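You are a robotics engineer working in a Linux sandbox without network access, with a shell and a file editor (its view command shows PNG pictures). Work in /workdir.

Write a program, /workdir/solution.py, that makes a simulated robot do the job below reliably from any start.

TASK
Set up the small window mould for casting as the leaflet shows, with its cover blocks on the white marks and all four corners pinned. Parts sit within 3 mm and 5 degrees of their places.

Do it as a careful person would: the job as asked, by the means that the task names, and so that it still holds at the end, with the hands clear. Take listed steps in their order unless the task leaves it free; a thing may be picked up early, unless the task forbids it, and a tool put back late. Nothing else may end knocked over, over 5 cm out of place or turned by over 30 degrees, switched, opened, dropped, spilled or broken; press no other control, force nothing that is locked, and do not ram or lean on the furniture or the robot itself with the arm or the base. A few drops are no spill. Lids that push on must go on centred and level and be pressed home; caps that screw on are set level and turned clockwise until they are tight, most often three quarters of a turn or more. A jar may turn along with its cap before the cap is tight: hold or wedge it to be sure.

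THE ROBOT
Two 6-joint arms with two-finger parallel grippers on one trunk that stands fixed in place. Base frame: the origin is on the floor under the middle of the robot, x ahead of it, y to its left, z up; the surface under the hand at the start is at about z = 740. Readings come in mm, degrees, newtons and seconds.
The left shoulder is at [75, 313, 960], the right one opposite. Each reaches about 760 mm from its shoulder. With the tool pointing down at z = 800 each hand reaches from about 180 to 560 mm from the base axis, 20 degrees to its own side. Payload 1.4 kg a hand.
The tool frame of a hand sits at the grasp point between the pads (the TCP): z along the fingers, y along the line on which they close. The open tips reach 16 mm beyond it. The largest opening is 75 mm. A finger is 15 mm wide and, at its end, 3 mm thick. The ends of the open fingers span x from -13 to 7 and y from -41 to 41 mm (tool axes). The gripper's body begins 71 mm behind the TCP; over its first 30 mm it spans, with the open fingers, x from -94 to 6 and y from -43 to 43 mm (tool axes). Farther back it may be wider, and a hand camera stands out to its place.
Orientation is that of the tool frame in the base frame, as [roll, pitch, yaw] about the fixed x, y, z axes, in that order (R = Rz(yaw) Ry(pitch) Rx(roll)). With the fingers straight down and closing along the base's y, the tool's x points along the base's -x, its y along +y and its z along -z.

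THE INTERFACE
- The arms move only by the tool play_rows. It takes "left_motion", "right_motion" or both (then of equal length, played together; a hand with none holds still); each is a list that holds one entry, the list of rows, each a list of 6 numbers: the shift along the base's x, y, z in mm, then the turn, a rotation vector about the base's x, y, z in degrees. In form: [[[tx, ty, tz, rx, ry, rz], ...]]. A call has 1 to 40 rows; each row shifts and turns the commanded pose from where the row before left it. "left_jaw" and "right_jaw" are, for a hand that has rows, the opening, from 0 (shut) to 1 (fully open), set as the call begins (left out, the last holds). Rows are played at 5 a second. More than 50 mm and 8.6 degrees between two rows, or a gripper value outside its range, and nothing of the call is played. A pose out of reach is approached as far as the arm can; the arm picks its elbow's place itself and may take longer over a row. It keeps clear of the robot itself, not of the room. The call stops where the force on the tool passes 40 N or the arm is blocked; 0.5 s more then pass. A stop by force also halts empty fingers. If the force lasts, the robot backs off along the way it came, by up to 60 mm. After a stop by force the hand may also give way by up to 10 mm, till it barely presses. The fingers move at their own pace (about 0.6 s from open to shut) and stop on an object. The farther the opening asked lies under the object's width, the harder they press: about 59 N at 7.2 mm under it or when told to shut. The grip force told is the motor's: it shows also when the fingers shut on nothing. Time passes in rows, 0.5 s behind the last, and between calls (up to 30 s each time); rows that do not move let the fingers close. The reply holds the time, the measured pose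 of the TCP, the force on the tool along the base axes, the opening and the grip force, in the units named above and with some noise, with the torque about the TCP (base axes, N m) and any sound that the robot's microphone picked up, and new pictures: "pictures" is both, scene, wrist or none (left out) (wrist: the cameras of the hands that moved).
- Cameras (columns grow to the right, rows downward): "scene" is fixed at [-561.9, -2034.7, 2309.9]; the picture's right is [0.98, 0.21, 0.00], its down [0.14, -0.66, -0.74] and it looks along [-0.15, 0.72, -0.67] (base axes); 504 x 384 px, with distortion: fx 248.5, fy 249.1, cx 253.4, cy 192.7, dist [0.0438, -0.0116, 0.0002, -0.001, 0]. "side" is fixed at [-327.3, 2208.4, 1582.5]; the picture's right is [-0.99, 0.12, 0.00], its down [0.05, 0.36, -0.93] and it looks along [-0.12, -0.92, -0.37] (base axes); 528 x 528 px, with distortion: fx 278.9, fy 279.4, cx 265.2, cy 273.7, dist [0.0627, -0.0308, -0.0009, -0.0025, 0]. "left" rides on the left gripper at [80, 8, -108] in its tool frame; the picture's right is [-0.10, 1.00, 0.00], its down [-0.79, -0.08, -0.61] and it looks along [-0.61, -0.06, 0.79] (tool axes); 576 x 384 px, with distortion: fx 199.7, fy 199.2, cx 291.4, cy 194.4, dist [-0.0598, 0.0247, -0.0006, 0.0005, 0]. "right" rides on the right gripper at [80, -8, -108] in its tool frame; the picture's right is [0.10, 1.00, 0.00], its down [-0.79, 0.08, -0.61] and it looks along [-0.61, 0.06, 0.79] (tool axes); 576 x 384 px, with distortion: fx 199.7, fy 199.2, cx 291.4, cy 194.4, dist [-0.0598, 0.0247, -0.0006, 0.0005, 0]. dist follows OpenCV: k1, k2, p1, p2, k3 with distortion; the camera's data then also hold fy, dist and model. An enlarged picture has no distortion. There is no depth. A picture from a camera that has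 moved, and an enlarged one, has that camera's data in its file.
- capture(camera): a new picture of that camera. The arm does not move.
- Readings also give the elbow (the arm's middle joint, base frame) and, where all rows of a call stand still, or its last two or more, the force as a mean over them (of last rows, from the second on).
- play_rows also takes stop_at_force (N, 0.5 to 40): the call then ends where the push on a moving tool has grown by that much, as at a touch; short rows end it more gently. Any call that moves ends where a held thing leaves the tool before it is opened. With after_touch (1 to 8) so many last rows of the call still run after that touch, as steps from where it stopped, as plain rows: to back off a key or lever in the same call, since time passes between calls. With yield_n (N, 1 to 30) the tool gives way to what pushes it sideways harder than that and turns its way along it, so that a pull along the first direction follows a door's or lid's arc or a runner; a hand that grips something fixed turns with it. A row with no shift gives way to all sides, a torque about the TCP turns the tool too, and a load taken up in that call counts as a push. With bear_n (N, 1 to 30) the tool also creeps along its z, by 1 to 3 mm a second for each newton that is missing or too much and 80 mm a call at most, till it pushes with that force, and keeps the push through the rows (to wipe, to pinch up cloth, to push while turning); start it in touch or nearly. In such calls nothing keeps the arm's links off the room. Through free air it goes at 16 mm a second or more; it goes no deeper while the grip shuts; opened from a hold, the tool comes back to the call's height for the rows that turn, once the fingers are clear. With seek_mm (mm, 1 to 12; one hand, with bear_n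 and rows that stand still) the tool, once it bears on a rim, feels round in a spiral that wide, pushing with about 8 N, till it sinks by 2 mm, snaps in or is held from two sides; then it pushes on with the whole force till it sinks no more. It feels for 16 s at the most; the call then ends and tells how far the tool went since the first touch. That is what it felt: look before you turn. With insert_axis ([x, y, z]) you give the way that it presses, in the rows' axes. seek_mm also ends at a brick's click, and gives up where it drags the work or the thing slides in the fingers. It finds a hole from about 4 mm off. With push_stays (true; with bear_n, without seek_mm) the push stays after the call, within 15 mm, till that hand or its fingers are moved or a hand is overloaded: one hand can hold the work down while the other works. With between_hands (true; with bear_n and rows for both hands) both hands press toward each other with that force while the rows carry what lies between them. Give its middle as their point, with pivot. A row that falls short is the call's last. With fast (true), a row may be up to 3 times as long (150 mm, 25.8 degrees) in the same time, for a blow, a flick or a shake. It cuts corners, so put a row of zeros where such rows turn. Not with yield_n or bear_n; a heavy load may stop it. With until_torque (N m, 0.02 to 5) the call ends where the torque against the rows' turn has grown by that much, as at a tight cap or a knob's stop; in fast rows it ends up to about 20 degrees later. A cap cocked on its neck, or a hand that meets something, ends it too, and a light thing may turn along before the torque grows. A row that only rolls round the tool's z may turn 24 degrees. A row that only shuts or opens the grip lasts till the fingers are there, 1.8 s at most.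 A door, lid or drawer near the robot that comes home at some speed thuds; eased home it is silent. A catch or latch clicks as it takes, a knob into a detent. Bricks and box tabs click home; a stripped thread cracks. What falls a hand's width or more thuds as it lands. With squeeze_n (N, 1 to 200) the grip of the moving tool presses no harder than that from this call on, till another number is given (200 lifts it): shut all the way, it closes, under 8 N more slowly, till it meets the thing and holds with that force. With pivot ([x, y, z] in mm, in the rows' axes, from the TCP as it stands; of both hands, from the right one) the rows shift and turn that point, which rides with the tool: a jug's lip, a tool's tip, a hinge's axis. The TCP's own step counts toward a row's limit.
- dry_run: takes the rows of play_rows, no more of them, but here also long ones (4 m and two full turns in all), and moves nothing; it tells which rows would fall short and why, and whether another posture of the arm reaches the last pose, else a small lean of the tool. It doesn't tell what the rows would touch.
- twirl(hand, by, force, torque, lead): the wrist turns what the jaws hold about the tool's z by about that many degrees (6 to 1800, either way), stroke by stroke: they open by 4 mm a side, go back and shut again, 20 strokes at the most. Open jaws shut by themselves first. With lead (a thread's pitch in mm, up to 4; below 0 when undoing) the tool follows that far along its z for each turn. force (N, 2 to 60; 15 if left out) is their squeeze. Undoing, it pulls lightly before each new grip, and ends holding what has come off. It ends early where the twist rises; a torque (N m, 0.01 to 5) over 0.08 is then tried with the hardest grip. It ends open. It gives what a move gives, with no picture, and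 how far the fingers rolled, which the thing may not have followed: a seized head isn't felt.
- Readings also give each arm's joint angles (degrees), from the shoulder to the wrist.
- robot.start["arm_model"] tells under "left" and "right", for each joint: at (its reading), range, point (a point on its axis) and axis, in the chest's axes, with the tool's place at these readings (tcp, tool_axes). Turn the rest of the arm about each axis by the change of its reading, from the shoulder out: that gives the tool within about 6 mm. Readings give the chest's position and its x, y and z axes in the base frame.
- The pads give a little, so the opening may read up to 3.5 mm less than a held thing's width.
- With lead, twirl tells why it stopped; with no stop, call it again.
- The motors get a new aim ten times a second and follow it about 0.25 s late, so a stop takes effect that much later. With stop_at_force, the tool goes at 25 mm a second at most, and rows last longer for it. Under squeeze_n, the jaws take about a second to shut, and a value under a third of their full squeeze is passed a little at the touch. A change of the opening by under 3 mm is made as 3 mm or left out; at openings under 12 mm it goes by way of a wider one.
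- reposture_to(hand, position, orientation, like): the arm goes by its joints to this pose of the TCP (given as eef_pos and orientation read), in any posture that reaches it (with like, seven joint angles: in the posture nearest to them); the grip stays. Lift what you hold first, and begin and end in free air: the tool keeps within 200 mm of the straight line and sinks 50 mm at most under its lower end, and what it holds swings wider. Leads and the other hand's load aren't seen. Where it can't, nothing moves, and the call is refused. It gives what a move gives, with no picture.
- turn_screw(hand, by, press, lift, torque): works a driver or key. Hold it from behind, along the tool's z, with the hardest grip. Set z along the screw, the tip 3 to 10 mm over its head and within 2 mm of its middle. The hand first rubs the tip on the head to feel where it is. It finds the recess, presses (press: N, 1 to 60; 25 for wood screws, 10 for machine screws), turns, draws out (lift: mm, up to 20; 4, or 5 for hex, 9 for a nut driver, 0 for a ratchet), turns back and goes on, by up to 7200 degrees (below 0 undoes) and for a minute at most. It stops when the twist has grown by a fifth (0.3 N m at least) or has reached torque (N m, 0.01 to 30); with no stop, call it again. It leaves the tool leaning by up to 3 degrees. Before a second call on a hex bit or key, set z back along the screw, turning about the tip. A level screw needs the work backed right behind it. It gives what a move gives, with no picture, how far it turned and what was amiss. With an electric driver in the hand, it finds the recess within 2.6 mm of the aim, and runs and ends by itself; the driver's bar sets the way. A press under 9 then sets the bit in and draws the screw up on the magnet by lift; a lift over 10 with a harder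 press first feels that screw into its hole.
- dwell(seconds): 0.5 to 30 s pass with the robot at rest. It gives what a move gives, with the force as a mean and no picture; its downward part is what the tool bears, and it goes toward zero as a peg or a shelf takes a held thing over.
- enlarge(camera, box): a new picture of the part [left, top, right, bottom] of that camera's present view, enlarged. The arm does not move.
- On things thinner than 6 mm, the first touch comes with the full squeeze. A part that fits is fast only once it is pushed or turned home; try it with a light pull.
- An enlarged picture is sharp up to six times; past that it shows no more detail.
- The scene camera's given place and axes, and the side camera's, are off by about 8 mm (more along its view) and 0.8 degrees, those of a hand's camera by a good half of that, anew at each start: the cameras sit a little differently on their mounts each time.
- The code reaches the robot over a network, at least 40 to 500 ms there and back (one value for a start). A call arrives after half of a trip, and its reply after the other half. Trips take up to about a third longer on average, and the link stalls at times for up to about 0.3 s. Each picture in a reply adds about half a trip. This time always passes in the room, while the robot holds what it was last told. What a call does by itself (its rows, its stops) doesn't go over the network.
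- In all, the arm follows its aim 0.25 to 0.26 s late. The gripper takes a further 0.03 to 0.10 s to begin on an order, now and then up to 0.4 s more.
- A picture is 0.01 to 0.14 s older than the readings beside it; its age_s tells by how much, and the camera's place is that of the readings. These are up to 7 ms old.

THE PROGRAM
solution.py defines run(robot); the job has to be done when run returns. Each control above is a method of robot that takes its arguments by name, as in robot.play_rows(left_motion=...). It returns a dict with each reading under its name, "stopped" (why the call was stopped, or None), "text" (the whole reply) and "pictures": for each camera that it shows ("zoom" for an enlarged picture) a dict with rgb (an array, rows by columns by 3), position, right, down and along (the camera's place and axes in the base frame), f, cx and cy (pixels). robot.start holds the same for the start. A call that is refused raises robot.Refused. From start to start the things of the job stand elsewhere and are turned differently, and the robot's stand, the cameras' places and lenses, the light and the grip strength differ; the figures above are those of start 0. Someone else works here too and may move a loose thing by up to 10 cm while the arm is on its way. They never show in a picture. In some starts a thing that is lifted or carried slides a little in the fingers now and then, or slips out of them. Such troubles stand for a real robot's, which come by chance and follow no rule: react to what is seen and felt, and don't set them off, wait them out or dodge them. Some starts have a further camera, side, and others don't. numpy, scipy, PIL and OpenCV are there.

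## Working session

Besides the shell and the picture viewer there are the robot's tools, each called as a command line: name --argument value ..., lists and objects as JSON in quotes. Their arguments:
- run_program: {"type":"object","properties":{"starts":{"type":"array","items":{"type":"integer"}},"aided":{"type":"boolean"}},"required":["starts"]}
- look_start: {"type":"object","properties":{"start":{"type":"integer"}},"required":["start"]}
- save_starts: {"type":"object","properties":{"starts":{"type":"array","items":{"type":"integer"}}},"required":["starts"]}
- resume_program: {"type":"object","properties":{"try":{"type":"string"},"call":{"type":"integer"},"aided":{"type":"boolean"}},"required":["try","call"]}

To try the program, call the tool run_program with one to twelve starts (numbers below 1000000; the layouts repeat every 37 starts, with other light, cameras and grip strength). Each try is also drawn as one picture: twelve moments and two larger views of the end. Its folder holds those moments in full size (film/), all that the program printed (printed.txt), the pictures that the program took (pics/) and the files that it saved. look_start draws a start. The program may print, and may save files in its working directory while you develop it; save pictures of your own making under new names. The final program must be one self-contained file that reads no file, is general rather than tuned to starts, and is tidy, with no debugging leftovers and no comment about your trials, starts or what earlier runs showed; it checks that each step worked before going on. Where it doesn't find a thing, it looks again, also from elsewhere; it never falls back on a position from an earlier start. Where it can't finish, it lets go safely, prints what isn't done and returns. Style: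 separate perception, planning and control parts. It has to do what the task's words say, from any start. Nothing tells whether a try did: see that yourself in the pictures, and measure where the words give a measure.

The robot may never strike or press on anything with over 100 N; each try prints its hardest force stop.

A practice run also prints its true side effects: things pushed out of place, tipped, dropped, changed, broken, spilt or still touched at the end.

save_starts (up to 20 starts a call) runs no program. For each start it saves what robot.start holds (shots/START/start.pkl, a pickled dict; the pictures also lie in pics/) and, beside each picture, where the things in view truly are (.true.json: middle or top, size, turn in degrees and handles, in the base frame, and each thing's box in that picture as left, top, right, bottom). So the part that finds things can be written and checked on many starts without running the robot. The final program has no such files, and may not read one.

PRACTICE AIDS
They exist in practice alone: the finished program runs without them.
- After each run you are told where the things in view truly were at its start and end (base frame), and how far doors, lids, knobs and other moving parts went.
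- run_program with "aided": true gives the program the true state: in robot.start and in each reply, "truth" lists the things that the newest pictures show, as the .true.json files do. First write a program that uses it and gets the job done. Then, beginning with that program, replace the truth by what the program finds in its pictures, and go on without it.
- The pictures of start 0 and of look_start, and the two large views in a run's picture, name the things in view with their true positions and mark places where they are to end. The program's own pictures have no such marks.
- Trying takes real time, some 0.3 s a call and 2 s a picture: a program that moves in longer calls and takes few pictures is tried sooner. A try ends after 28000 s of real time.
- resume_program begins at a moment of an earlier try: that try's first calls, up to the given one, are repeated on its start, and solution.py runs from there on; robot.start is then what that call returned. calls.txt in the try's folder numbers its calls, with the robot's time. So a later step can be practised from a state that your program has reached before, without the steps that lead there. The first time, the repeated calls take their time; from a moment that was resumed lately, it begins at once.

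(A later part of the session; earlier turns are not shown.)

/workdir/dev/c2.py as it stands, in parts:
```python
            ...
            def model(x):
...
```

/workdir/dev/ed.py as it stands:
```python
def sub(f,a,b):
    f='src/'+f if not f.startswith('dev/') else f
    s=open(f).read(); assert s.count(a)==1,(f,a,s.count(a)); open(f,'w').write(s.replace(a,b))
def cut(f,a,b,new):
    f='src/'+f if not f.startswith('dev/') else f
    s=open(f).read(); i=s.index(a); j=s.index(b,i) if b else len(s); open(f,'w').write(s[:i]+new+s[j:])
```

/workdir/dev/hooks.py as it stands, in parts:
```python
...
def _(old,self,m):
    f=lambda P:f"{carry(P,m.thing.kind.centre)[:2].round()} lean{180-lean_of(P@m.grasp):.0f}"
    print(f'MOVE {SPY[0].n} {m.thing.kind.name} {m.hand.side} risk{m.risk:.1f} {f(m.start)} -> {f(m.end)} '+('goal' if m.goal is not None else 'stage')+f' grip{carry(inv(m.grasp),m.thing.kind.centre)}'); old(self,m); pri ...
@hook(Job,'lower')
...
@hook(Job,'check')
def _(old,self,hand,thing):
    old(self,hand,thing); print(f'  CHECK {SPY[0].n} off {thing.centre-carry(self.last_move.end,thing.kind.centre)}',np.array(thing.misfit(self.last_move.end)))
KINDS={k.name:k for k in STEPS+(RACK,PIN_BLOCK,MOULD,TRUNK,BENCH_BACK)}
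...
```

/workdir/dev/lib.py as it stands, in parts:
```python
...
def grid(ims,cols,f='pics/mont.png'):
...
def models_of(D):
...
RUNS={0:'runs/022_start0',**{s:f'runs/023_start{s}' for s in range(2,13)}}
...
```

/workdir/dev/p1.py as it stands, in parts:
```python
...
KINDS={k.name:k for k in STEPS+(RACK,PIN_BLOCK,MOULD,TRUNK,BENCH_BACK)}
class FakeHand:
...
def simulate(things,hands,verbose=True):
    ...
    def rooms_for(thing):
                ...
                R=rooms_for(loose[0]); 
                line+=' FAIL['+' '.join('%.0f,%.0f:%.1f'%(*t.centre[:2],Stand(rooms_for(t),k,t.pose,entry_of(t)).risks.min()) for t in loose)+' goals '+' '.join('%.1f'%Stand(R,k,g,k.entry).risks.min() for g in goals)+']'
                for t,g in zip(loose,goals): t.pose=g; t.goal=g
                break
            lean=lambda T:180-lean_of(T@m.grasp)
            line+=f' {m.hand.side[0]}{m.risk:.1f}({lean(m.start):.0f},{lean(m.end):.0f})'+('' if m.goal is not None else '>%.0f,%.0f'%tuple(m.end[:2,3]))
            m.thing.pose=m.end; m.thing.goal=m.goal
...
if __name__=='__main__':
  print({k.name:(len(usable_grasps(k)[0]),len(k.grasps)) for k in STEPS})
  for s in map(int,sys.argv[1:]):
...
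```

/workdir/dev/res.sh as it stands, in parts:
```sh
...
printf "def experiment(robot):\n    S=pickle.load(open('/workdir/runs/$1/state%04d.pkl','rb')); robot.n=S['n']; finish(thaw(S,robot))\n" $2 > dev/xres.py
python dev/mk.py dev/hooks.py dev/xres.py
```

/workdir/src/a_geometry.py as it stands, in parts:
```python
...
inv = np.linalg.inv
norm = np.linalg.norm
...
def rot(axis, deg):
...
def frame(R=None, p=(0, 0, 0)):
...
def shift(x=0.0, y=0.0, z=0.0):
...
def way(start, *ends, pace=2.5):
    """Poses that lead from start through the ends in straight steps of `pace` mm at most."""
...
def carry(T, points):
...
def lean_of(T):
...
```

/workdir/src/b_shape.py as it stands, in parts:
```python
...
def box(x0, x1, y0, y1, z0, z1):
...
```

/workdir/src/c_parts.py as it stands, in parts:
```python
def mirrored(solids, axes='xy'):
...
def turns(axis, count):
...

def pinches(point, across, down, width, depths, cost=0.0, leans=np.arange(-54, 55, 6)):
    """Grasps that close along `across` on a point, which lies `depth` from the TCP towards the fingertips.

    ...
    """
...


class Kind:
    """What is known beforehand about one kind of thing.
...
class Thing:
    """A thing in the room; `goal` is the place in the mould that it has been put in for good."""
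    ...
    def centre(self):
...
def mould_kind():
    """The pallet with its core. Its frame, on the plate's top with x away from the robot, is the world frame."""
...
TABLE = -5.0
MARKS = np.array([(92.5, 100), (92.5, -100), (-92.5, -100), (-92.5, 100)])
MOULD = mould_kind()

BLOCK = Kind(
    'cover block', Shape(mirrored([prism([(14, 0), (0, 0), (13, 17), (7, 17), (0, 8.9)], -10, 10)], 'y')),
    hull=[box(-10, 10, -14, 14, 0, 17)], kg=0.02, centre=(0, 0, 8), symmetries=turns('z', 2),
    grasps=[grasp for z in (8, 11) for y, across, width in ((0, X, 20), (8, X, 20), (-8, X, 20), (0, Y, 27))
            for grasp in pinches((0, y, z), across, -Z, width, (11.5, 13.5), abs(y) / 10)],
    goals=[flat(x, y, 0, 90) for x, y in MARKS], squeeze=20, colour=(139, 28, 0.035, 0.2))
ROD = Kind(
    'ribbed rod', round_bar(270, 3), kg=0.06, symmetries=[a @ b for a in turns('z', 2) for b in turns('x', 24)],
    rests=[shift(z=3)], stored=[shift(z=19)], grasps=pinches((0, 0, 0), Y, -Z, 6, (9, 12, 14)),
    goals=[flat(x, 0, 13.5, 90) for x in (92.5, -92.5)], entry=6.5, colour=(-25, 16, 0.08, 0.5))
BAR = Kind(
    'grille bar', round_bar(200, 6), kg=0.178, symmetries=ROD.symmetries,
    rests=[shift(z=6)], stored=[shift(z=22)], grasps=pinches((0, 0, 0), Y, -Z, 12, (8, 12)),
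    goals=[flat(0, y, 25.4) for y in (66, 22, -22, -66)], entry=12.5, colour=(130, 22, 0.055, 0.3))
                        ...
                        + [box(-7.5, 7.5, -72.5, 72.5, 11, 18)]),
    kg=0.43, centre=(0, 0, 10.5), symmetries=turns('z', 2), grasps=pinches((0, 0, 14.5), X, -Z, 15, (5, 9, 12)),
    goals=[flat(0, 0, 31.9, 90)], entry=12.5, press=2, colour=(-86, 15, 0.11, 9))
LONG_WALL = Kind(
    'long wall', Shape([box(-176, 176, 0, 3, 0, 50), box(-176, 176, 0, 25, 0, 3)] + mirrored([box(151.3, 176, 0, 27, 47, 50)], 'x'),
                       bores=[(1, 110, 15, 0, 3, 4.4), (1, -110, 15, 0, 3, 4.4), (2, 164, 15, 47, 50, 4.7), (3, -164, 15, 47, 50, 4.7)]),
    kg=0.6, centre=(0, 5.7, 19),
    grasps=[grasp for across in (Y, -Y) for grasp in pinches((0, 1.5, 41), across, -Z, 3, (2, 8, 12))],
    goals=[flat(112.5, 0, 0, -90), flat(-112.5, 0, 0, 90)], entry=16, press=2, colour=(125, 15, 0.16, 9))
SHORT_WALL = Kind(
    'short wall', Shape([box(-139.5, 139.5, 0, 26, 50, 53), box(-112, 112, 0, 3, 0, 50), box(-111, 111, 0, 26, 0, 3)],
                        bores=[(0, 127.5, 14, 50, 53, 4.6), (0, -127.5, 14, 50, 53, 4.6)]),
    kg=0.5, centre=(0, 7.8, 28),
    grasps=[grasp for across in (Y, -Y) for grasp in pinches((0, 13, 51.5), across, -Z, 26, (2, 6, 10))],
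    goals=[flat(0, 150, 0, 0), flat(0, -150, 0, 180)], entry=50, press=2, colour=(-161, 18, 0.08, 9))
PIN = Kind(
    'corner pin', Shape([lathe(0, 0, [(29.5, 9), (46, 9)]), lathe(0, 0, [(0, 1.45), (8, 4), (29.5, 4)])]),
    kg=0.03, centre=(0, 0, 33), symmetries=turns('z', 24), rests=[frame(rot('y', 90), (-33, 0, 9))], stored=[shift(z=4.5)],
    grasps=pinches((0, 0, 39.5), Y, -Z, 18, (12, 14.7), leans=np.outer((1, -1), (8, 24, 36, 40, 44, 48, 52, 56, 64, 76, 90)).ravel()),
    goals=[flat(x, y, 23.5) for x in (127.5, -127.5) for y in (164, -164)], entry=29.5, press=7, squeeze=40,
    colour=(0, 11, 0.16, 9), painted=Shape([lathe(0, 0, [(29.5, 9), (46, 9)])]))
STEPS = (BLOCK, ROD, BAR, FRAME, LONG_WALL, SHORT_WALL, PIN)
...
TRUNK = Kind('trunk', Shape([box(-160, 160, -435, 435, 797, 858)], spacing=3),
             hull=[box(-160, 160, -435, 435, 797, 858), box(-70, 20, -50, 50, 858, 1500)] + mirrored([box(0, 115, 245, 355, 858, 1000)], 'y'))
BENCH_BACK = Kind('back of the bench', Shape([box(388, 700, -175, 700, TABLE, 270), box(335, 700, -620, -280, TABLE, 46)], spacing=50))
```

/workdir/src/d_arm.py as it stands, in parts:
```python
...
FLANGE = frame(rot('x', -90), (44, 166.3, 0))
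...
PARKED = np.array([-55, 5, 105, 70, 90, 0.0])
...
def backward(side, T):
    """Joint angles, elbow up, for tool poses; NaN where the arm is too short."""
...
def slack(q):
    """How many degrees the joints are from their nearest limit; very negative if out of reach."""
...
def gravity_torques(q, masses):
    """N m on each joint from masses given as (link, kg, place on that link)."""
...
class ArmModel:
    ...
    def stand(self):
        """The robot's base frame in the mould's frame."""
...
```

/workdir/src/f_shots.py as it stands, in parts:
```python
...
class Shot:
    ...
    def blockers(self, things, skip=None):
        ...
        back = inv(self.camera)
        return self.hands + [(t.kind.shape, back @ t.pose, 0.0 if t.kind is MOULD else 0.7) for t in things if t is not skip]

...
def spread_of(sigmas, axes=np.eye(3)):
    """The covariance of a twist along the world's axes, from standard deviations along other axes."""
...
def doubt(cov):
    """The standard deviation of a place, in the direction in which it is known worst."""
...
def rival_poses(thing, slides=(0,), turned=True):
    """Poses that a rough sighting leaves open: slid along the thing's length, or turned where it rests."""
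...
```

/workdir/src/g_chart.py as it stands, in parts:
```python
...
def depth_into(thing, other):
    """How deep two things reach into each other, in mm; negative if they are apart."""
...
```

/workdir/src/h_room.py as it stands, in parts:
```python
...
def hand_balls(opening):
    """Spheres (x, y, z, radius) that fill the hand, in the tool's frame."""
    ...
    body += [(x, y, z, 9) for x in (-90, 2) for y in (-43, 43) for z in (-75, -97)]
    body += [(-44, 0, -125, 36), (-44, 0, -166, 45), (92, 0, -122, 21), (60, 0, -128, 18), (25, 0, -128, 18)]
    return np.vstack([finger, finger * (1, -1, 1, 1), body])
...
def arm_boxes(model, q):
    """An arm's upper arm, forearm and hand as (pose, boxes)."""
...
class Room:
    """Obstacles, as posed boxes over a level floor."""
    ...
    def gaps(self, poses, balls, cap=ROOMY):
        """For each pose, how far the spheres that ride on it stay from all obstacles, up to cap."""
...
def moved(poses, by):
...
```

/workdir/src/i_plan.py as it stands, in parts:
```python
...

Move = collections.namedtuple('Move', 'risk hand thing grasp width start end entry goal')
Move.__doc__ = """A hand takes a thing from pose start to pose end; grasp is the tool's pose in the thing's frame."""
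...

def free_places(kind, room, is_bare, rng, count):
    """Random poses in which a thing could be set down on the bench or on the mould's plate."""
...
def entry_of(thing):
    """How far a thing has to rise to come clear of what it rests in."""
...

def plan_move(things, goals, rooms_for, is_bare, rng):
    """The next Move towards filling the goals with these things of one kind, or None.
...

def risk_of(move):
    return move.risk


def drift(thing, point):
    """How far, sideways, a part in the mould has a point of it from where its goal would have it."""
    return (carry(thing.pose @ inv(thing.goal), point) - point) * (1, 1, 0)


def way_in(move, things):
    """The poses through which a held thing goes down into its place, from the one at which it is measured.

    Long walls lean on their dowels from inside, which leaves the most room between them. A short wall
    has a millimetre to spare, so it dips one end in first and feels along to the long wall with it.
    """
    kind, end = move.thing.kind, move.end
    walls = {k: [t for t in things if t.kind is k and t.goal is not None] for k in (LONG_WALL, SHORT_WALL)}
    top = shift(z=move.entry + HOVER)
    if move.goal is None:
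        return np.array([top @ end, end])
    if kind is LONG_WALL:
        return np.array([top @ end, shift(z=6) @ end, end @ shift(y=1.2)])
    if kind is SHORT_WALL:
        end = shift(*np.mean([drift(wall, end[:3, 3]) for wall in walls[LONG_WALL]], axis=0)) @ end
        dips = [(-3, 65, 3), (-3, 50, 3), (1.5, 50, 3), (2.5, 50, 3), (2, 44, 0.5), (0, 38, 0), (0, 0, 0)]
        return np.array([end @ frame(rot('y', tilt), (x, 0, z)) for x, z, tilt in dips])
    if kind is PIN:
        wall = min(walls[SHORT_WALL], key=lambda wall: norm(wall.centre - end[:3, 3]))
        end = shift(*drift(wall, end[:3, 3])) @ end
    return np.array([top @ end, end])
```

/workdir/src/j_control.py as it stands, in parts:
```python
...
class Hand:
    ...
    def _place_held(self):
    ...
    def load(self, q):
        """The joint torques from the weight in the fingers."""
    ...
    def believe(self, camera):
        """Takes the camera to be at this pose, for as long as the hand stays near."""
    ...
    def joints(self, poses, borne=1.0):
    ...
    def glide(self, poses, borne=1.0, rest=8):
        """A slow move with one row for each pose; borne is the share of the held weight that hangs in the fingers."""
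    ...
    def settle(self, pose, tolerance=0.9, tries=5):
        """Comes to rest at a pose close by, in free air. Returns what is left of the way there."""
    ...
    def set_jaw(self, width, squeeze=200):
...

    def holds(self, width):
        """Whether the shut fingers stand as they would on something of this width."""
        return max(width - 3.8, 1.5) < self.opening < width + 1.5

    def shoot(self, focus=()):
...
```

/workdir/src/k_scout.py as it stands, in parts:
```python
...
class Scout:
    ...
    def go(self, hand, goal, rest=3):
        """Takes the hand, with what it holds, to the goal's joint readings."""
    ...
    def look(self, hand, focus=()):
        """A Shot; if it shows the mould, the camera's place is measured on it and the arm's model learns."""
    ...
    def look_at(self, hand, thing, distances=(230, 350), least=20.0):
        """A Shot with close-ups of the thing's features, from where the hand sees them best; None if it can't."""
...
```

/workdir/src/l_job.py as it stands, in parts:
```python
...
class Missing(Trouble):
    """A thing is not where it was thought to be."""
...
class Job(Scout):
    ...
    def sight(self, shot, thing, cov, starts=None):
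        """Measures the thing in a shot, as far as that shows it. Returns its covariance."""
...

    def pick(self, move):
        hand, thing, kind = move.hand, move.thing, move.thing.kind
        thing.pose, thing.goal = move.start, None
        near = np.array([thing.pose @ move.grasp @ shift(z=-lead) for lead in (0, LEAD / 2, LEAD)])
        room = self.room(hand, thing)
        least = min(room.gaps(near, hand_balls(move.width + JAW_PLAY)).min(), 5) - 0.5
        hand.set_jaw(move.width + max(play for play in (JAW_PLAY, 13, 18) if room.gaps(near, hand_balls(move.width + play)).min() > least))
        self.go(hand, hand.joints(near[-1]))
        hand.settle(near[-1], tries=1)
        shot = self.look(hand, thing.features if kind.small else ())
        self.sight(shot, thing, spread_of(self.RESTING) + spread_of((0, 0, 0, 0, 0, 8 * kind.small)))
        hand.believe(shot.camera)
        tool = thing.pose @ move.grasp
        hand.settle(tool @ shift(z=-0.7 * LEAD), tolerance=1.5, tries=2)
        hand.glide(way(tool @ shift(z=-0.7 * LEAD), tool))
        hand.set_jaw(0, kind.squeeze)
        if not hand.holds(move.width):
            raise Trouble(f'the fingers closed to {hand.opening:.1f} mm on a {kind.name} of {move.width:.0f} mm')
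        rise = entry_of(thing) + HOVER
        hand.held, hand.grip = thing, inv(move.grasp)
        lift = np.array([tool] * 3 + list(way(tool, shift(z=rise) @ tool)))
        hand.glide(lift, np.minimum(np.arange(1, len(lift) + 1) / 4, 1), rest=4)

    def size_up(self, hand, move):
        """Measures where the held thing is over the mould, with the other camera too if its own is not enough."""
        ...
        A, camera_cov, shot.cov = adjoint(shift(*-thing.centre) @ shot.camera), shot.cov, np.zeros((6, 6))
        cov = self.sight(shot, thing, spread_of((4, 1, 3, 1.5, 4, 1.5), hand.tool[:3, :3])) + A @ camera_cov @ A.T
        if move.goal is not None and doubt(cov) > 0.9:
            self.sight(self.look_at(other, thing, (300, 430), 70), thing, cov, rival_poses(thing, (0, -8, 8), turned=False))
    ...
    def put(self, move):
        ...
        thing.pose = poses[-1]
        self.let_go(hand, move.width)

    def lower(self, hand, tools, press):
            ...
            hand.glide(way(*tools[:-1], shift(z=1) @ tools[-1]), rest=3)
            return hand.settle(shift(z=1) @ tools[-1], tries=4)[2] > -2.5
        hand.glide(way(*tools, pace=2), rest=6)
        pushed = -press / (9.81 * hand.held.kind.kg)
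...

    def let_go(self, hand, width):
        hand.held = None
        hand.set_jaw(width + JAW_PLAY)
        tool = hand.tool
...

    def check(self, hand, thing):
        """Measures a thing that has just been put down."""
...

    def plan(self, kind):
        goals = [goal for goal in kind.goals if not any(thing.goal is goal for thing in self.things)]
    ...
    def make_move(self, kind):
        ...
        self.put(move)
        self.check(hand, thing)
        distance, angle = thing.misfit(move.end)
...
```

```bash
cd /workdir; export OMP_NUM_THREADS=1; cat > dev/ee.py <<'EOF'
from ed import *
cut('c_parts.py','def pinches(','class Kind:','''Grasp = collections.namedtuple('Grasp', 'take hold width opening cost')
Grasp.__doc__ = """The tool's pose in a thing's frame with the jaws open (take) and shut (hold), and how wide they are then."""
JAW_PLAY = 9.0


def pinches(point, across, down, width, depths, cost=0.0, leans=np.arange(-54, 55, 6), skews=(0,)):
    """Grasps that close along `across` on a point, which lies `depth` from the TCP towards the fingertips.

    A shallower hold costs more. Jaws that come down askew turn the thing as they shut.
    """
    upright, grasps = np.c_[np.cross(across, down), across, down], []
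    for lean, depth, skew in itertools.product(leans, depths, skews):
        take, hold = (frame(upright @ rot('z', turn) @ rot('y', lean), point) @ shift(0.5, 0, -depth) for turn in (skew, 0))
        opening = min(width + JAW_PLAY + 0.8 * abs(skew), 72)
        grasps.append(Grasp(take, hold, width, opening, cost + depth / 10 + (2 + abs(skew) / 20 if skew else 0)))
    return grasps


''')
sub('c_parts.py',"""            for grasp in pinches((0, y, z), across, -Z, width, (11.5, 13.5), abs(y) / 10)],""",
"""            for grasp in pinches((0, y, z), across, -Z, width, (11.5, 13.5), abs(y) / 10)]
    + [grasp for across, width in ((X, 20), (Y, 27))
       for grasp in pinches((0, 0, 11), across, -Z, width, (12.5,), leans=FAR_LEANS, skews=(-28, -14, 14, 28))],""")
sub('c_parts.py',"MOULD = mould_kind()\n","MOULD = mould_kind()\nFAR_LEANS = (24, 34, 40, 45, 50)\n")
sub('c_parts.py',"""symmetries=turns('z', 2), grasps=pinches((0, 0, 14.5), X, -Z, 15, (5, 9, 12)),""",
"""symmetries=turns('z', 2),
    grasps=[grasp for y in (0, 22, -22, 44, -44) for grasp in pinches((0, y, 14.5), X, -Z, 15, (5, 9, 12), abs(y) / 20)],""")
sub('c_parts.py',"""56, 64, 76, 90)).ravel()),""","""56, 64, 76, 90)).ravel())
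    + [grasp for across in (Y, -Y)
       for grasp in pinches((0, 0, 15), across, X, 8, (14,), leans=FAR_LEANS, skews=(0, -20, 20, -40, 40, -60, 60))],""")
sub('c_parts.py',"""+ mirrored([box(0, 115, 245, 355, 858, 1000)], 'y'))""","""
             + mirrored([box(22, 98, 262, 338, 858, 915), box(10, 110, 250, 350, 915, 1000)], 'y'))""")
sub('c_parts.py',"858, 1500)] \n","858, 1500)]\n")
sub('h_room.py',"(92, 0, -122, 21), (60, 0, -128, 18), (25, 0, -128, 18)]","(60, 0, -126, 14), (25, 0, -126, 14)]\n    body += [(89, y, -124, 17) for y in (-16, 0, 16)]")
sub('f_shots.py',"0.0 if t.kind is MOULD else 0.7) for t in things if t is not skip]","{MOULD: 0, TRUNK: 5}.get(t.kind, 0.7)) for t in things if t is not skip]")
cut('i_plan.py','Move = collections','def free_places','''Move = collections.namedtuple('Move', 'risk hand thing grasp start end entry goal')
Move.__doc__ = """A hand takes a thing from pose start to pose end, which it first meets at the height `entry`."""

LEAD = 35.0         # the empty hand comes and goes this far along its fingers
HOVER = 12.0        # a held thing is measured this high above where it first meets the mould
MOVE_RISK = 3.0     # what any move counts, on the scale of the risks below
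HAND_CORNERS = np.array([(x, y, z, 1.0) for x, wide, z in ((7, 8, 16), (-8, 8, 16), (-94, 43, -68), (102, 10, -113))
                         for y in (wide, -wide)])


@functools.cache
def usable_grasps(kind):
    """The grasps in which the hand clears the thing itself, as one Grasp of arrays."""
    itself = Room([(np.eye(4), kind.boxes)], floor=-1e3)
    good = [grasp for grasp in kind.grasps if itself.gaps(grasp.take[None], hand_balls(grasp.opening))[0] > 2]
    return Grasp(*(np.array(column) for column in zip(*good)))


def is_askew(grasp):
    return grasp.opening > grasp.width + JAW_PLAY


def grasp_risks(hand, room, kind, pose, entry, chosen, taking):
    """For each grasp, the risk of taking or leaving a thing at this pose, and the best of the thing's symmetries.

    Without a room, this is a quick and hopeful estimate from the arm's reach and the table alone.
    """
    grasps = usable_grasps(kind)
    tools = pose @ kind.symmetries[:, None] @ (grasps.take if taking else grasps.hold)
    lowest = (tools[..., 2, :] @ HAND_CORNERS.T).min(-1)
    level = np.abs(tools[..., 2, 1]) < np.where(is_askew(grasps), 0.09, 1)
    index = np.nonzero((tools[..., 2, 2] < -0.35) & (lowest > TABLE) & level & chosen)
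    tools, openings = tools[index], (grasps.opening if taking else grasps.width + JAW_PLAY)[index[1]]
    spare, tight = slack(backward(hand.side, inv(hand.model.stand) @ tools) - hand.model.x[6:12]) + 1, np.zeros(len(tools))
    for poses in (tools, tools @ shift(z=-LEAD), moved(tools, (entry + HOVER) * Z)) if room else ():
        for opening in np.unique(openings):
            some = np.flatnonzero((spare > 1.5) & (tight < 0.65) & (openings == opening))
            if len(some):
                qs = hand.model.joints(poses[some])
                sag = gravity_torques(qs, [(5, kind.kg, FLANGE[:3, 3])]) / hand.STIFFNESS
                spare[some] = np.minimum.reduce([spare[some], slack(qs), slack(qs - sag) + 1])
                tight[some] += np.exp(-np.maximum(room.gaps(poses[some], hand_balls(opening), cap=12), 0) / 1.8)
    risks = np.full(lowest.shape, np.inf)
    risk = 4 * tight + 3 * np.exp(-np.maximum(spare, 0) / 3) + 1 + tools[:, 2, 2]
    risks[index] = np.where((spare > 1.5) & (tight < 0.65), risk, np.inf)
    return risks.min(0), risks.argmin(0)


class Stand:
    """A pose in which a thing rests or could rest, with the risks of all grasps of both hands there."""

    def __init__(self, rooms, kind, pose, entry, goal=None, chosen=(True, True), taking=False):
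        self.hands, self.pose, self.entry, self.goal = list(rooms), pose, entry, goal
        found = [grasp_risks(hand, rooms[hand], kind, pose, entry, some, taking) for hand, some in zip(rooms, chosen)]
        self.risks, self.symmetry = (np.array(column) for column in zip(*found))
        if goal is not None:
            self.risks[:, is_askew(usable_grasps(kind))] = np.inf

    def move_to(self, end, thing, extra=0.0):
        """The least risky Move from here to another Stand."""
        kind, grasps = thing.kind, usable_grasps(thing.kind)
        risks = MOVE_RISK + self.risks + end.risks + grasps.cost + extra
        h, g = np.unravel_index(np.argmin(risks), risks.shape)
        start, finish = (stand.pose @ kind.symmetries[stand.symmetry[h, g]] for stand in (self, end))
        return Move(risks[h, g], self.hands[h], thing, Grasp(*(column[g] for column in grasps)), start, finish, end.entry, end.goal)


''')
cut('i_plan.py','def plan_move(','def drift(','''def risk_of(move):
    return move.risk


def plan_move(things, goals, rooms_for, is_bare, rng, whim=0.0):
    """The next Move towards filling the goals with these things of one kind, or None.

    A thing that is in the way of a goal comes first, then the goal that is the hardest to fill.
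    whim is the most that is added to each grasp's risk by chance, so that a new try goes differently.
    """
    kind = things[0].kind
    extra = rng.uniform(0, whim, (2, len(usable_grasps(kind).cost)))
    for thing, goal in itertools.product(things, goals):
        if depth_into(thing, Thing(kind, goal)) > -8:
            things = [thing]
    rooms = {thing: rooms_for(thing) for thing in things}
    starts = {t: Stand(rooms[t], kind, t.pose, entry_of(t), taking=True) for t in things}
    ends = {t: [Stand(rooms[t], kind, goal, kind.entry, goal) for goal in goals] for t in things}
    moves = [min((starts[t].move_to(ends[t][i], t, extra) for t in things), key=risk_of) for i in range(len(goals))]
    for i in np.argsort([move.risk * (1 if len(things) < len(goals) else -1) for move in moves]):
        best = moves[i]
        if best.risk > 2 * MOVE_RISK + 2:
            t = min(things, key=lambda t: (starts[t].risks + usable_grasps(kind).cost).min() + ends[t][i].risks.min())
            spots = [(goal, kind.entry) for goal in goals if goal is not goals[i] and kind in (ROD, BAR)]
            spots += [(pose, 0.0) for pose in free_places(kind, next(iter(rooms[t].values())), is_bare, rng, 500)]
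            best = with_regrasp(best, t, starts[t], ends[t][i], spots, rooms[t], extra)
        if np.isfinite(best.risk):
            return best
    return None


def with_regrasp(best, thing, start, end, spots, rooms, extra):
    """The Move to a spot from which the thing can be taken anew, by either hand, if that way is safer than the best so far."""
    chosen, least = np.isfinite(start.risks) | np.isfinite(end.risks), best.risk

    def by_way_of(spot, rooms):
        via = Stand(rooms, thing.kind, *spot, chosen=chosen)
        first = start.move_to(via, thing, extra)
        return first.risk + via.move_to(end, thing).risk + norm(via.pose[:2, 3]) / 400 + (via.entry == 0), first

    if np.isfinite(start.risks.min() + end.risks.min()):
        hopes = [by_way_of(spot, dict.fromkeys(rooms))[0] for spot in spots]
        for n, k in enumerate(np.argsort(hopes)[:150]):
            if least <= hopes[k] + n / 8:
                break
            risk, first = by_way_of(spots[k], rooms)
            if risk < least:
                best, least = first, risk
    return best


''')
cut('l_job.py','    def pick(','    def size_up','''    def pick(self, move):
        hand, thing, kind, grasp = move.hand, move.thing, move.thing.kind, move.grasp
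        thing.pose, thing.goal = move.start, None
        near = np.array([thing.pose @ grasp.take @ shift(z=-lead) for lead in (0, LEAD / 2, LEAD)])
        room = self.room(hand, thing)
        least = min(room.gaps(near, hand_balls(grasp.opening)).min(), 5) - 0.5
        hand.set_jaw(grasp.opening + max(more for more in (0, 4, 9) if room.gaps(near, hand_balls(grasp.opening + more)).min() > least))
        self.go(hand, hand.joints(near[-1]))
        hand.settle(near[-1], tries=1)
        shot = self.look(hand, thing.features if kind.small else ())
        self.sight(shot, thing, spread_of(self.RESTING) + spread_of((0, 0, 0, 0, 0, 8 * kind.small)))
        hand.believe(shot.camera)
        tool = thing.pose @ grasp.take
        hand.settle(tool @ shift(z=-0.7 * LEAD), tolerance=1.5, tries=2)
        hand.glide(way(tool @ shift(z=-0.7 * LEAD), tool))
        rise = entry_of(thing) + HOVER
        if not hand.close_on(thing, grasp):
            self.let_go(hand, grasp.opening)
            raise Missing(thing)
        lift = np.array([tool] * 3 + list(way(tool, shift(z=rise) @ tool)))
        hand.glide(lift, np.minimum(np.arange(1, len(lift) + 1) / 4, 1), rest=4)

''')
sub('l_job.py',"self.let_go(hand, move.width)","self.let_go(hand, move.grasp.width + JAW_PLAY)")
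sub('l_job.py',"""    def let_go(self, hand, width):
        hand.held = None
        hand.set_jaw(width + JAW_PLAY)""","""    def let_go(self, hand, opening):
        hand.held = None
        hand.set_jaw(opening)""")
sub('l_job.py',"""            return hand.settle(shift(z=1) @ tools[-1], tries=4)[2] > -2.5
""","""            bias = hand.bias
            seated = hand.settle(shift(z=1) @ tools[-1], tries=4)[2] > -2.5
            hand.bias = hand.bias if seated else bias
            return seated
""")
sub('l_job.py',"""        cov = self.sight(shot, thing, spread_of((4, 1, 3, 1.5, 4, 1.5), hand.tool[:3, :3])) + A @ camera_cov @ A.T
""","""        cov, starts = spread_of((4, 1, 3, 1.5, 4, 1.5), hand.tool[:3, :3]), [thing.pose]
        if is_askew(move.grasp):
            cov, starts = cov + spread_of((3, 3, 0, 0, 0, 8)), starts + [hand.tool @ inv(move.grasp.take)]
        cov = self.sight(shot, thing, cov, starts) + A @ camera_cov @ A.T
""")
cut('l_job.py','    def check(','    def plan(','''    def check(self, move):
        """Measures a thing that has just been put down."""
        hand, thing, rise = move.hand, move.thing, 1.5 if move.entry else 0.3
        cov = spread_of((2.5, 2.5, rise, rise, rise, 5) if thing.kind.small else (2.5, 2.5, rise, rise / 2, rise / 2, 0.7))
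        if thing.kind.small:
            cov = self.sight(self.look(hand, thing.features), thing, cov, rival_poses(thing, turned=is_askew(move.grasp)))
        for _ in range(2):
            if doubt(cov) > 0.9:
                cov = self.sight(self.look_at(hand, thing), thing, cov)

''')
sub('l_job.py',"self.check(hand, thing)","self.check(move)")
sub('j_control.py','''    def holds(self, width):
        """Whether the shut fingers stand as they would on something of this width."""
        return max(width - 3.8, 1.5) < self.opening < width + 1.5
''','''    def close_on(self, thing, grasp):
        """Shuts the fingers. Tells whether they stand as they would on the thing, which then counts as held."""
        self.set_jaw(0, thing.kind.squeeze)
        if max(grasp.width - 3.8, 1.0) < self.opening < grasp.width + (14 if is_askew(grasp) else 1.5):
            self.held, self.grip = thing, inv(grasp.hold)
            self._place_held()
        return self.held is not None
''')
sub('dev/hooks.py',"lean{180-lean_of(P@m.grasp):.0f}","lean{180-lean_of(P@m.grasp.hold):.0f}")
sub('dev/hooks.py',"grip{carry(inv(m.grasp),m.thing.kind.centre)}'","grip{carry(inv(m.grasp.hold),m.thing.kind.centre)} open{m.grasp.opening:.0f}'")
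sub('dev/hooks.py',"""def _(old,self,hand,thing):
    old(self,hand,thing); print(""","""def _(old,self,move):
    old(self,move); thing=move.thing; print(""")
sub('dev/p1.py',"lean_of(T@m.grasp)","lean_of(T@m.grasp.hold)")
sub('dev/p1.py',"Stand(rooms_for(t),k,t.pose,entry_of(t))","Stand(rooms_for(t),k,t.pose,entry_of(t),taking=True)")
sub('dev/p1.py',"+('' if m.goal","+('*' if is_askew(m.grasp) else '')+('' if m.goal")
sub('dev/p1.py',"len(usable_grasps(k)[0])","len(usable_grasps(k).cost)")
EOF
python dev/ee.py && (python dev/p1.py 0 2 3 4 > /tmp/a.txt & python dev/p1.py 5 7 8 11 > /tmp/b.txt; wait; cat /tmp/a.txt /tmp/b.txt)
```

```text
{'cover block': (344, 344), 'ribbed rod': (45, 57), 'grille bar': (30, 38), 'core frame': (206, 285), 'long wall': (70, 114), 'short wall': (82, 114), 'corner pin': (69, 114)}
0 base [330. 150.]
   cover: r4.4(0,0)>-6,-23 l6.8(0,0) r4.4(0,0)>-19,-33 l5.5(6,6) r4.4(0,0)>-15,-30 l4.4(0,0) r4.4(0,0)>-14,-26 l4.4(0,0) 19s
   ribbe: l4.7(30,15) r4.5(6,6)
   grill: l3.9(15,0) l3.9(0,0) r3.9(0,15) r3.9(0,15)
   core: l4.6(24,24)
   long: l3.5(0,0) l3.3(6,6)
   short: l3.8(18,18) l3.2(0,0)
   corne: l7.6(54,36) l6.5(38,52) FAIL[243,127:inf 328,379:inf goals 0.1 0.1] 9s
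2 base [330. 100.]
   cover: r4.4(0,0)>17,3 l5.5(6,6) l7.5(36,36) r5.5(6,6) r4.5(6,6) 7s
   ribbe: r4.4(15,0)
   grill: l3.9(15,0) r3.9(0,15) r3.9(0,15) r3.9(0,0)
   core: l4.3(18,18)
   long: l3.2(6,6)>175,-24 l3.5(0,0) l3.3(6,6)
   short: l3.3(6,6)>181,14 l3.3(0,0) l3.2(0,0) 6s
   corne: l4.6(0,0)>175,-102 l6.4(38,52) l5.2(15,0)>184,-2 l4.6(0,0)>211,-19 l6.3(34,56) FAIL[313,288:inf 352,273:inf goals 0.1 0.1] 32s
3 base [430.   0.]
   cover: r8.2(36,36) r4.9(24,24) r4.9(24,24) r5.7(24,24) 6s
   ribbe: r4.8(28,24) r4.4(0,15)
   grill: r3.9(15,15) r3.9(0,15) r3.9(0,0) r3.9(0,0)
   core: l8.5(42,42) 10s
   long: l3.8(36,36) l3.3(6,6)
   short: l3.8(42,42) l3.2(0,0)
   corne: l5.9(34,34)>-129,272 l7.1(38,52) FAIL[236,207:inf 293,260:inf 153,281:inf goals 0.1 0.1 0.1] 18s
4 base [430. 100.]
   cover: r4.4(0,0)>-6,-23 l4.9(24,24) r4.5(6,6)>-19,-33 l4.9(24,24) r4.6(12,12)>-25,-24 l4.9(18,18) r4.7(18,18)>-24,5 l4.4(0,0) 16s
   ribbe: l5.8(45,0) r4.4(16,6)
   grill: l3.9(15,0) r4.0(6,31) r4.0(12,19) r3.9(0,15)
   core: l8.0(42,42)
   long: l3.3(12,12) l3.3(6,6)
   short: l3.2(0,0)>-197,-14 r3.2(6,6) l3.2(0,0)
   corne: l4.6(0,0)>-35,182 l6.3(34,56) l5.4(0,0)>-179,133 l6.8(34,56) FAIL[288,155:inf 288,108:inf goals 0.1 0.3] 22s
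{'cover block': (344, 344), 'ribbed rod': (45, 57), 'grille bar': (30, 38), 'core frame': (206, 285), 'long wall': (70, 114), 'short wall': (82, 114), 'corner pin': (69, 114)}
5 base [380. 100.]
   cover: r4.4(0,0)>-34,-15 l5.5(6,6) r4.8(18,18)>10,3 l5.5(6,6) r4.9(24,24)>4,-13 l4.6(12,12) FAIL[388,-231:inf goals 0.0] 17s
   ribbe: l5.2(46,12) r4.4(0,15)
   grill: l3.9(15,0) r4.0(0,30) r3.9(6,16) r3.9(0,15)
   core: l4.8(36,36)
   long: l3.3(6,6)>189,34 l3.5(24,24) l3.3(6,6)
   short: l3.3(6,6)>200,66 l3.4(18,18) l3.2(0,0)
   corne: l4.6(0,0)>-14,241 l6.4(38,52) l6.3(34,56) l6.3(26,26)>172,-5 l4.8(0,0)>-88,182 l6.3(34,56) FAIL[246,151:inf goals 0.2] 30s
7 base [330. 100.]
   cover: r4.4(0,0)>17,3 l5.5(6,6) r4.4(0,0)>10,3 l5.5(6,6) r4.4(0,0)>4,-13 l4.4(0,0) r4.4(0,0)>-24,5 l4.4(0,0) 21s
   ribbe: l5.3(35,23) r4.4(15,0)
   grill: l3.9(0,0) r3.9(0,15) r3.9(0,15) r3.9(0,0)
   core: r6.1(36,36)
   long: l3.2(0,0)>160,31 l3.8(0,0) l3.3(6,6)
   short: l5.0(24,24) l3.2(0,0)
   corne: l7.6(54,36) l6.8(50,40) l6.4(38,52) l6.4(42,48)
8 base [380.   0.]
   cover: r6.0(30,30) r5.5(6,6) r5.5(6,6) r6.6(30,30)
   ribbe: r4.5(19,12) r4.4(0,15)
   grill: r3.9(6,6) r3.9(0,0) r3.9(0,0) r3.9(0,0)
   core: l6.1(42,42)
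   long: l4.6(0,0)>-166,330 l4.6(0,0) l3.4(18,18)
   short: l3.5(18,18)>205,46 l3.8(42,42) l3.2(0,0)
   corne: l6.4(34,56) l4.8(14,14)>76,277 l5.3(26,26)>-9,179 l6.3(34,56) l5.2(15,0)>-67,185 l6.3(34,56) FAIL[335,131:inf goals 0.1] 23s
11 base [380. 100.]
   cover: r4.4(0,0)>-6,-23 l5.5(6,6) r4.5(6,6)>0,-36 l5.5(6,6) r5.7(42,42)>4,-13 l4.6(12,12) FAIL[343,-203:inf goals 0.0] 17s
   ribbe: r5.6(30,30) r4.4(15,0)
   grill: l3.9(15,0) r4.0(0,30) r3.9(6,16) r3.9(0,15)
   core: l4.8(36,36)
   long: l3.4(18,18)>-3,-225 r3.4(6,6) l3.3(6,6)
   short: l3.3(12,12)>195,27 l3.5(24,24) l3.2(0,0)
   corne: l5.2(0,15)>174,-38 l6.5(26,64) FAIL[190,179:inf 319,189:inf 252,378:inf goals 0.1 0.3 0.1] 18s
```

```bash
cd /workdir; export OMP_NUM_THREADS=1; cat > dev/p2.py <<'EOF'
from p1 import *
G=usable_grasps(PIN); print([(int(o),int(round(180-lean_of(frame(rot('y',90))@h)))) for o,h,w in zip(G.opening,G.hold,G.width) if w==8])
for s in map(int,sys.argv[1:]):
    D=pickle.load(open(RUNS[s]+'/data.pkl','rb')); hands=[FakeHand(m) for m in models_of(D).values()]
    things=[Thing(KINDS[n],P) for n,P in pickle.load(open(f'dev/found{s}.pkl','rb'))]
    pins=[t for t in things if t.kind is PIN]; rows={t:[] for t in pins}
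    def ev(ths):
        for t in pins:
            R={h:Room([(o.pose,o.kind.boxes) for o in ths if o is not t]+arm_boxes(hands[h is hands[0]].model,PARKED)) for h in hands}
            r=Stand(R,PIN,t.pose,6,taking=True).risks+G.cost; h,g=np.unravel_index(r.argmin(),r.shape); rows[t].append(f'{r.min():4.1f}'+('*' if G.opening[g]>27 else ' '))
    ev([])
    for k in STEPS:
        if k in (BLOCK,LONG_WALL,SHORT_WALL,PIN): ev(things)
        for t,g in zip([t for t in things if t.kind is k],k.goals):
            if k is not PIN: t.pose=g
    J1=carry(hands[0].model.stand,(60,300,0))
    for t in pins:
        v=(t.centre-J1)[:2]; a=t.pose[:2,2]
        if max(float(x[:4]) for x in rows[t])>4: print(s,t.centre[:2].round(),f'd{norm(v):.0f} ang{np.degrees(np.arccos(v@a/norm(v))):.0f}',' '.join(rows[t]))
EOF
python dev/p2.py 0 2 3 4 5 6 7 8 9 10 11 12
```

```text
[(17, 24), (33, 24), (33, 24), (49, 24), (49, 24), (17, 34), (33, 34), (33, 34), (49, 34), (49, 34), (17, 40), (33, 40), (33, 40), (49, 40), (49, 40), (17, 45), (33, 45), (33, 45), (49, 45), (49, 45), (17, 50), (33, 50), (33, 50), (49, 50), (49, 50)]
0 [243. 127.] d478 ang6  inf   inf   inf   inf   inf 
0 [328. 379.] d609 ang27  inf   inf   inf   inf   inf 
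2 [313. 288.] d572 ang48  inf   inf   inf   inf   inf 
2 [352. 273.] d609 ang6  inf   inf   inf   inf   inf 
3 [236. 207.] d595 ang6  inf   inf   inf   inf   inf 
3 [293. 260.] d646 ang91  inf   inf   inf   inf   inf 
3 [153. 281.] d505 ang107  1.5   inf   inf   inf   inf 
4 [288. 155.] d628 ang157  2.5   inf   inf   inf   inf 
4 [288. 108.] d633 ang87  inf   inf   inf   inf   inf 
5 [246. 151.] d552 ang13  inf   inf   inf   inf   inf 
6 [320. 228.] d583 ang42  5.0*  inf   inf   inf   inf 
6 [274. 121.] d562 ang59  2.1   inf   inf   inf   inf 
8 [335. 131.] d653 ang26  inf   inf   inf   inf   inf 
9 [229. 368.] d518 ang2  inf   inf   inf   inf   inf 
11 [190. 179.] d505 ang43  2.1   4.9*  inf   inf   inf 
11 [319. 189.] d633 ang141  2.7   inf   inf   inf   inf 
11 [252. 378.] d593 ang80  inf   inf   inf   inf   inf 
```

```bash
cd /workdir; export OMP_NUM_THREADS=1; cat > dev/ee.py <<'EOF'
from ed import *
sub('c_parts.py',"min(width + JAW_PLAY + 0.8 * abs(skew), 72)","min(width + JAW_PLAY + 16 * abs(skew) ** 0.33 * (width < 10) + 0.7 * abs(skew) * (width > 10), 74)")
sub('c_parts.py',"""        opening = min(width + JAW_PLAY + 16 * abs(skew) ** 0.33 * (width < 10) + 0.7 * abs(skew) * (width > 10), 74)
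        grasps.append(Grasp(take, hold, width, opening, cost + depth / 10 + (2 + abs(skew) / 20 if skew else 0)))
""","""        grasps.append(Grasp(take, hold, width, width + JAW_PLAY, cost + depth / 10 + (2 + abs(skew) / 20 if skew else 0)))
""")
sub('c_parts.py',"56, 64, 76, 90)).ravel())","56, 64, 76, 90, 102, 114, 124, 130, 135, 140)).ravel())")
sub('c_parts.py',"skews=(0, -20, 20, -40, 40, -60, 60))","skews=(-20, 20, -40, 40, -55, 55, -70, 70))")
cut('i_plan.py','    itself = Room(','def grasp_risks','''    itself, good = Room([(np.eye(4), kind.boxes)], floor=-1e3), []
    for grasp in kind.grasps:
        askew = not np.allclose(grasp.take, grasp.hold)
        for opening in (42, 50, 58, 66, 74) if askew else (grasp.opening,):
            if itself.gaps(grasp.take[None], hand_balls(opening))[0] > (4 if askew else 2):
                good.append(grasp._replace(opening=opening))
                break
    return Grasp(*(np.array(column) for column in zip(*good)))


def is_askew(grasp):
    return grasp.opening > grasp.width + JAW_PLAY


''')
EOF
python dev/ee.py;python dev/p2.py 0 2 3 4 5 6 7 8 9 10 11 12
```

```text
[(50, 24), (50, 24), (66, 24), (66, 24), (74, 24), (74, 24), (74, 24), (74, 24), (50, 34), (50, 34), (66, 34), (66, 34), (74, 34), (74, 34), (74, 34), (74, 34), (50, 40), (50, 40), (66, 40), (66, 40), (74, 40), (74, 40), (74, 40), (74, 40), (50, 45), (50, 45), (66, 45), (66, 45), (74, 45), (74, 45), (74, 45), (74, 45), (50, 50), (50, 50), (66, 50), (66, 50), (74, 50), (74, 50), (74, 50), (74, 50), (42, 24), (42, 24), (50, 24), (50, 24), (74, 24), (74, 24), (74, 24), (74, 24), (42, 34), (42, 34), (50, 34), (50, 34), (74, 34), (74, 34), (74, 34), (74, 34), (42, 40), (42, 40), (50, 40), (50, 40), (66, 40), (66, 40), (74, 40), (74, 40), (42, 45), (42, 45),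 (50, 45), (50, 45), (66, 45), (66, 45), (74, 45), (74, 45), (42, 50), (42, 50), (50, 50), (50, 50), (66, 50), (66, 50), (74, 50), (74, 50)]
2 [352. 273.] d609 ang6  2.2   inf   inf   inf   inf 
3 [236. 207.] d595 ang6  2.2   inf   inf   inf   inf 
3 [293. 260.] d646 ang91  inf   inf   inf   inf   inf 
3 [153. 281.] d505 ang107  1.5   inf   inf   inf   inf 
4 [288. 155.] d628 ang157  2.5   inf   inf   inf   inf 
4 [288. 108.] d633 ang87  inf   inf   inf   inf   inf 
8 [335. 131.] d653 ang26  3.0   inf   inf   inf   inf 
11 [319. 189.] d633 ang141  2.7   inf   inf   inf   inf 
11 [252. 378.] d593 ang80  6.7*  inf   inf   inf   inf 
```

```bash
cd /workdir; export OMP_NUM_THREADS=1; cat > dev/p3.py <<'EOF'
from p1 import *
G=usable_grasps(PIN); ims=[]
for s in map(int,sys.argv[1:]):
    D=pickle.load(open(RUNS[s]+'/data.pkl','rb')); hands=[FakeHand(m) for m in models_of(D).values()]
    things=[Thing(KINDS[n],P) for n,P in pickle.load(open(f'dev/found{s}.pkl','rb'))]
    im=np.full((420,480,3),255,np.uint8); px=lambda p:(int(420-p[1]*.62),int(290-p[0]*.62))
    for t in things:
        for lo,hi in t.kind.boxes:
            c=carry(t.pose,box(*np.c_[lo,hi].ravel())); cv2.polylines(im,[cv2.convexHull(np.array([px(p) for p in c]))],True,(255,0,0) if t.kind is PIN else (0,0,0))
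    cv2.putText(im,str(s),(5,20),0,.7,(0,0,255),2); ims.append(im)
    for t in [t for t in things if t.kind is PIN]:
        def ev(ths):
            R={h:Room([(o.pose,o.kind.boxes) for o in ths if o is not t]) for h in hands}
            return (Stand(R,PIN,t.pose,6,taking=True).risks+G.cost).min()
        if not np.isfinite(ev(things)): print(s,t.centre[:2].round(),[(o.kind.name,round(float(r),1)) for o in things if o is not t and (r:=ev([o]))>ev([])+1])
grid(ims,3)
EOF
python dev/p3.py 2 3 4 8 11 12
```

```text
2 [352. 273.] []
3 [236. 207.] [('pin block', inf)]
3 [293. 260.] []
3 [153. 281.] [('pin block', inf)]
4 [288. 155.] [('corner pin', inf)]
4 [288. 108.] []
8 [335. 131.] [('pin block', inf)]
11 [319. 189.] [('pin block', inf)]
11 [252. 378.] [('long wall', inf), ('pin block', inf)]
```

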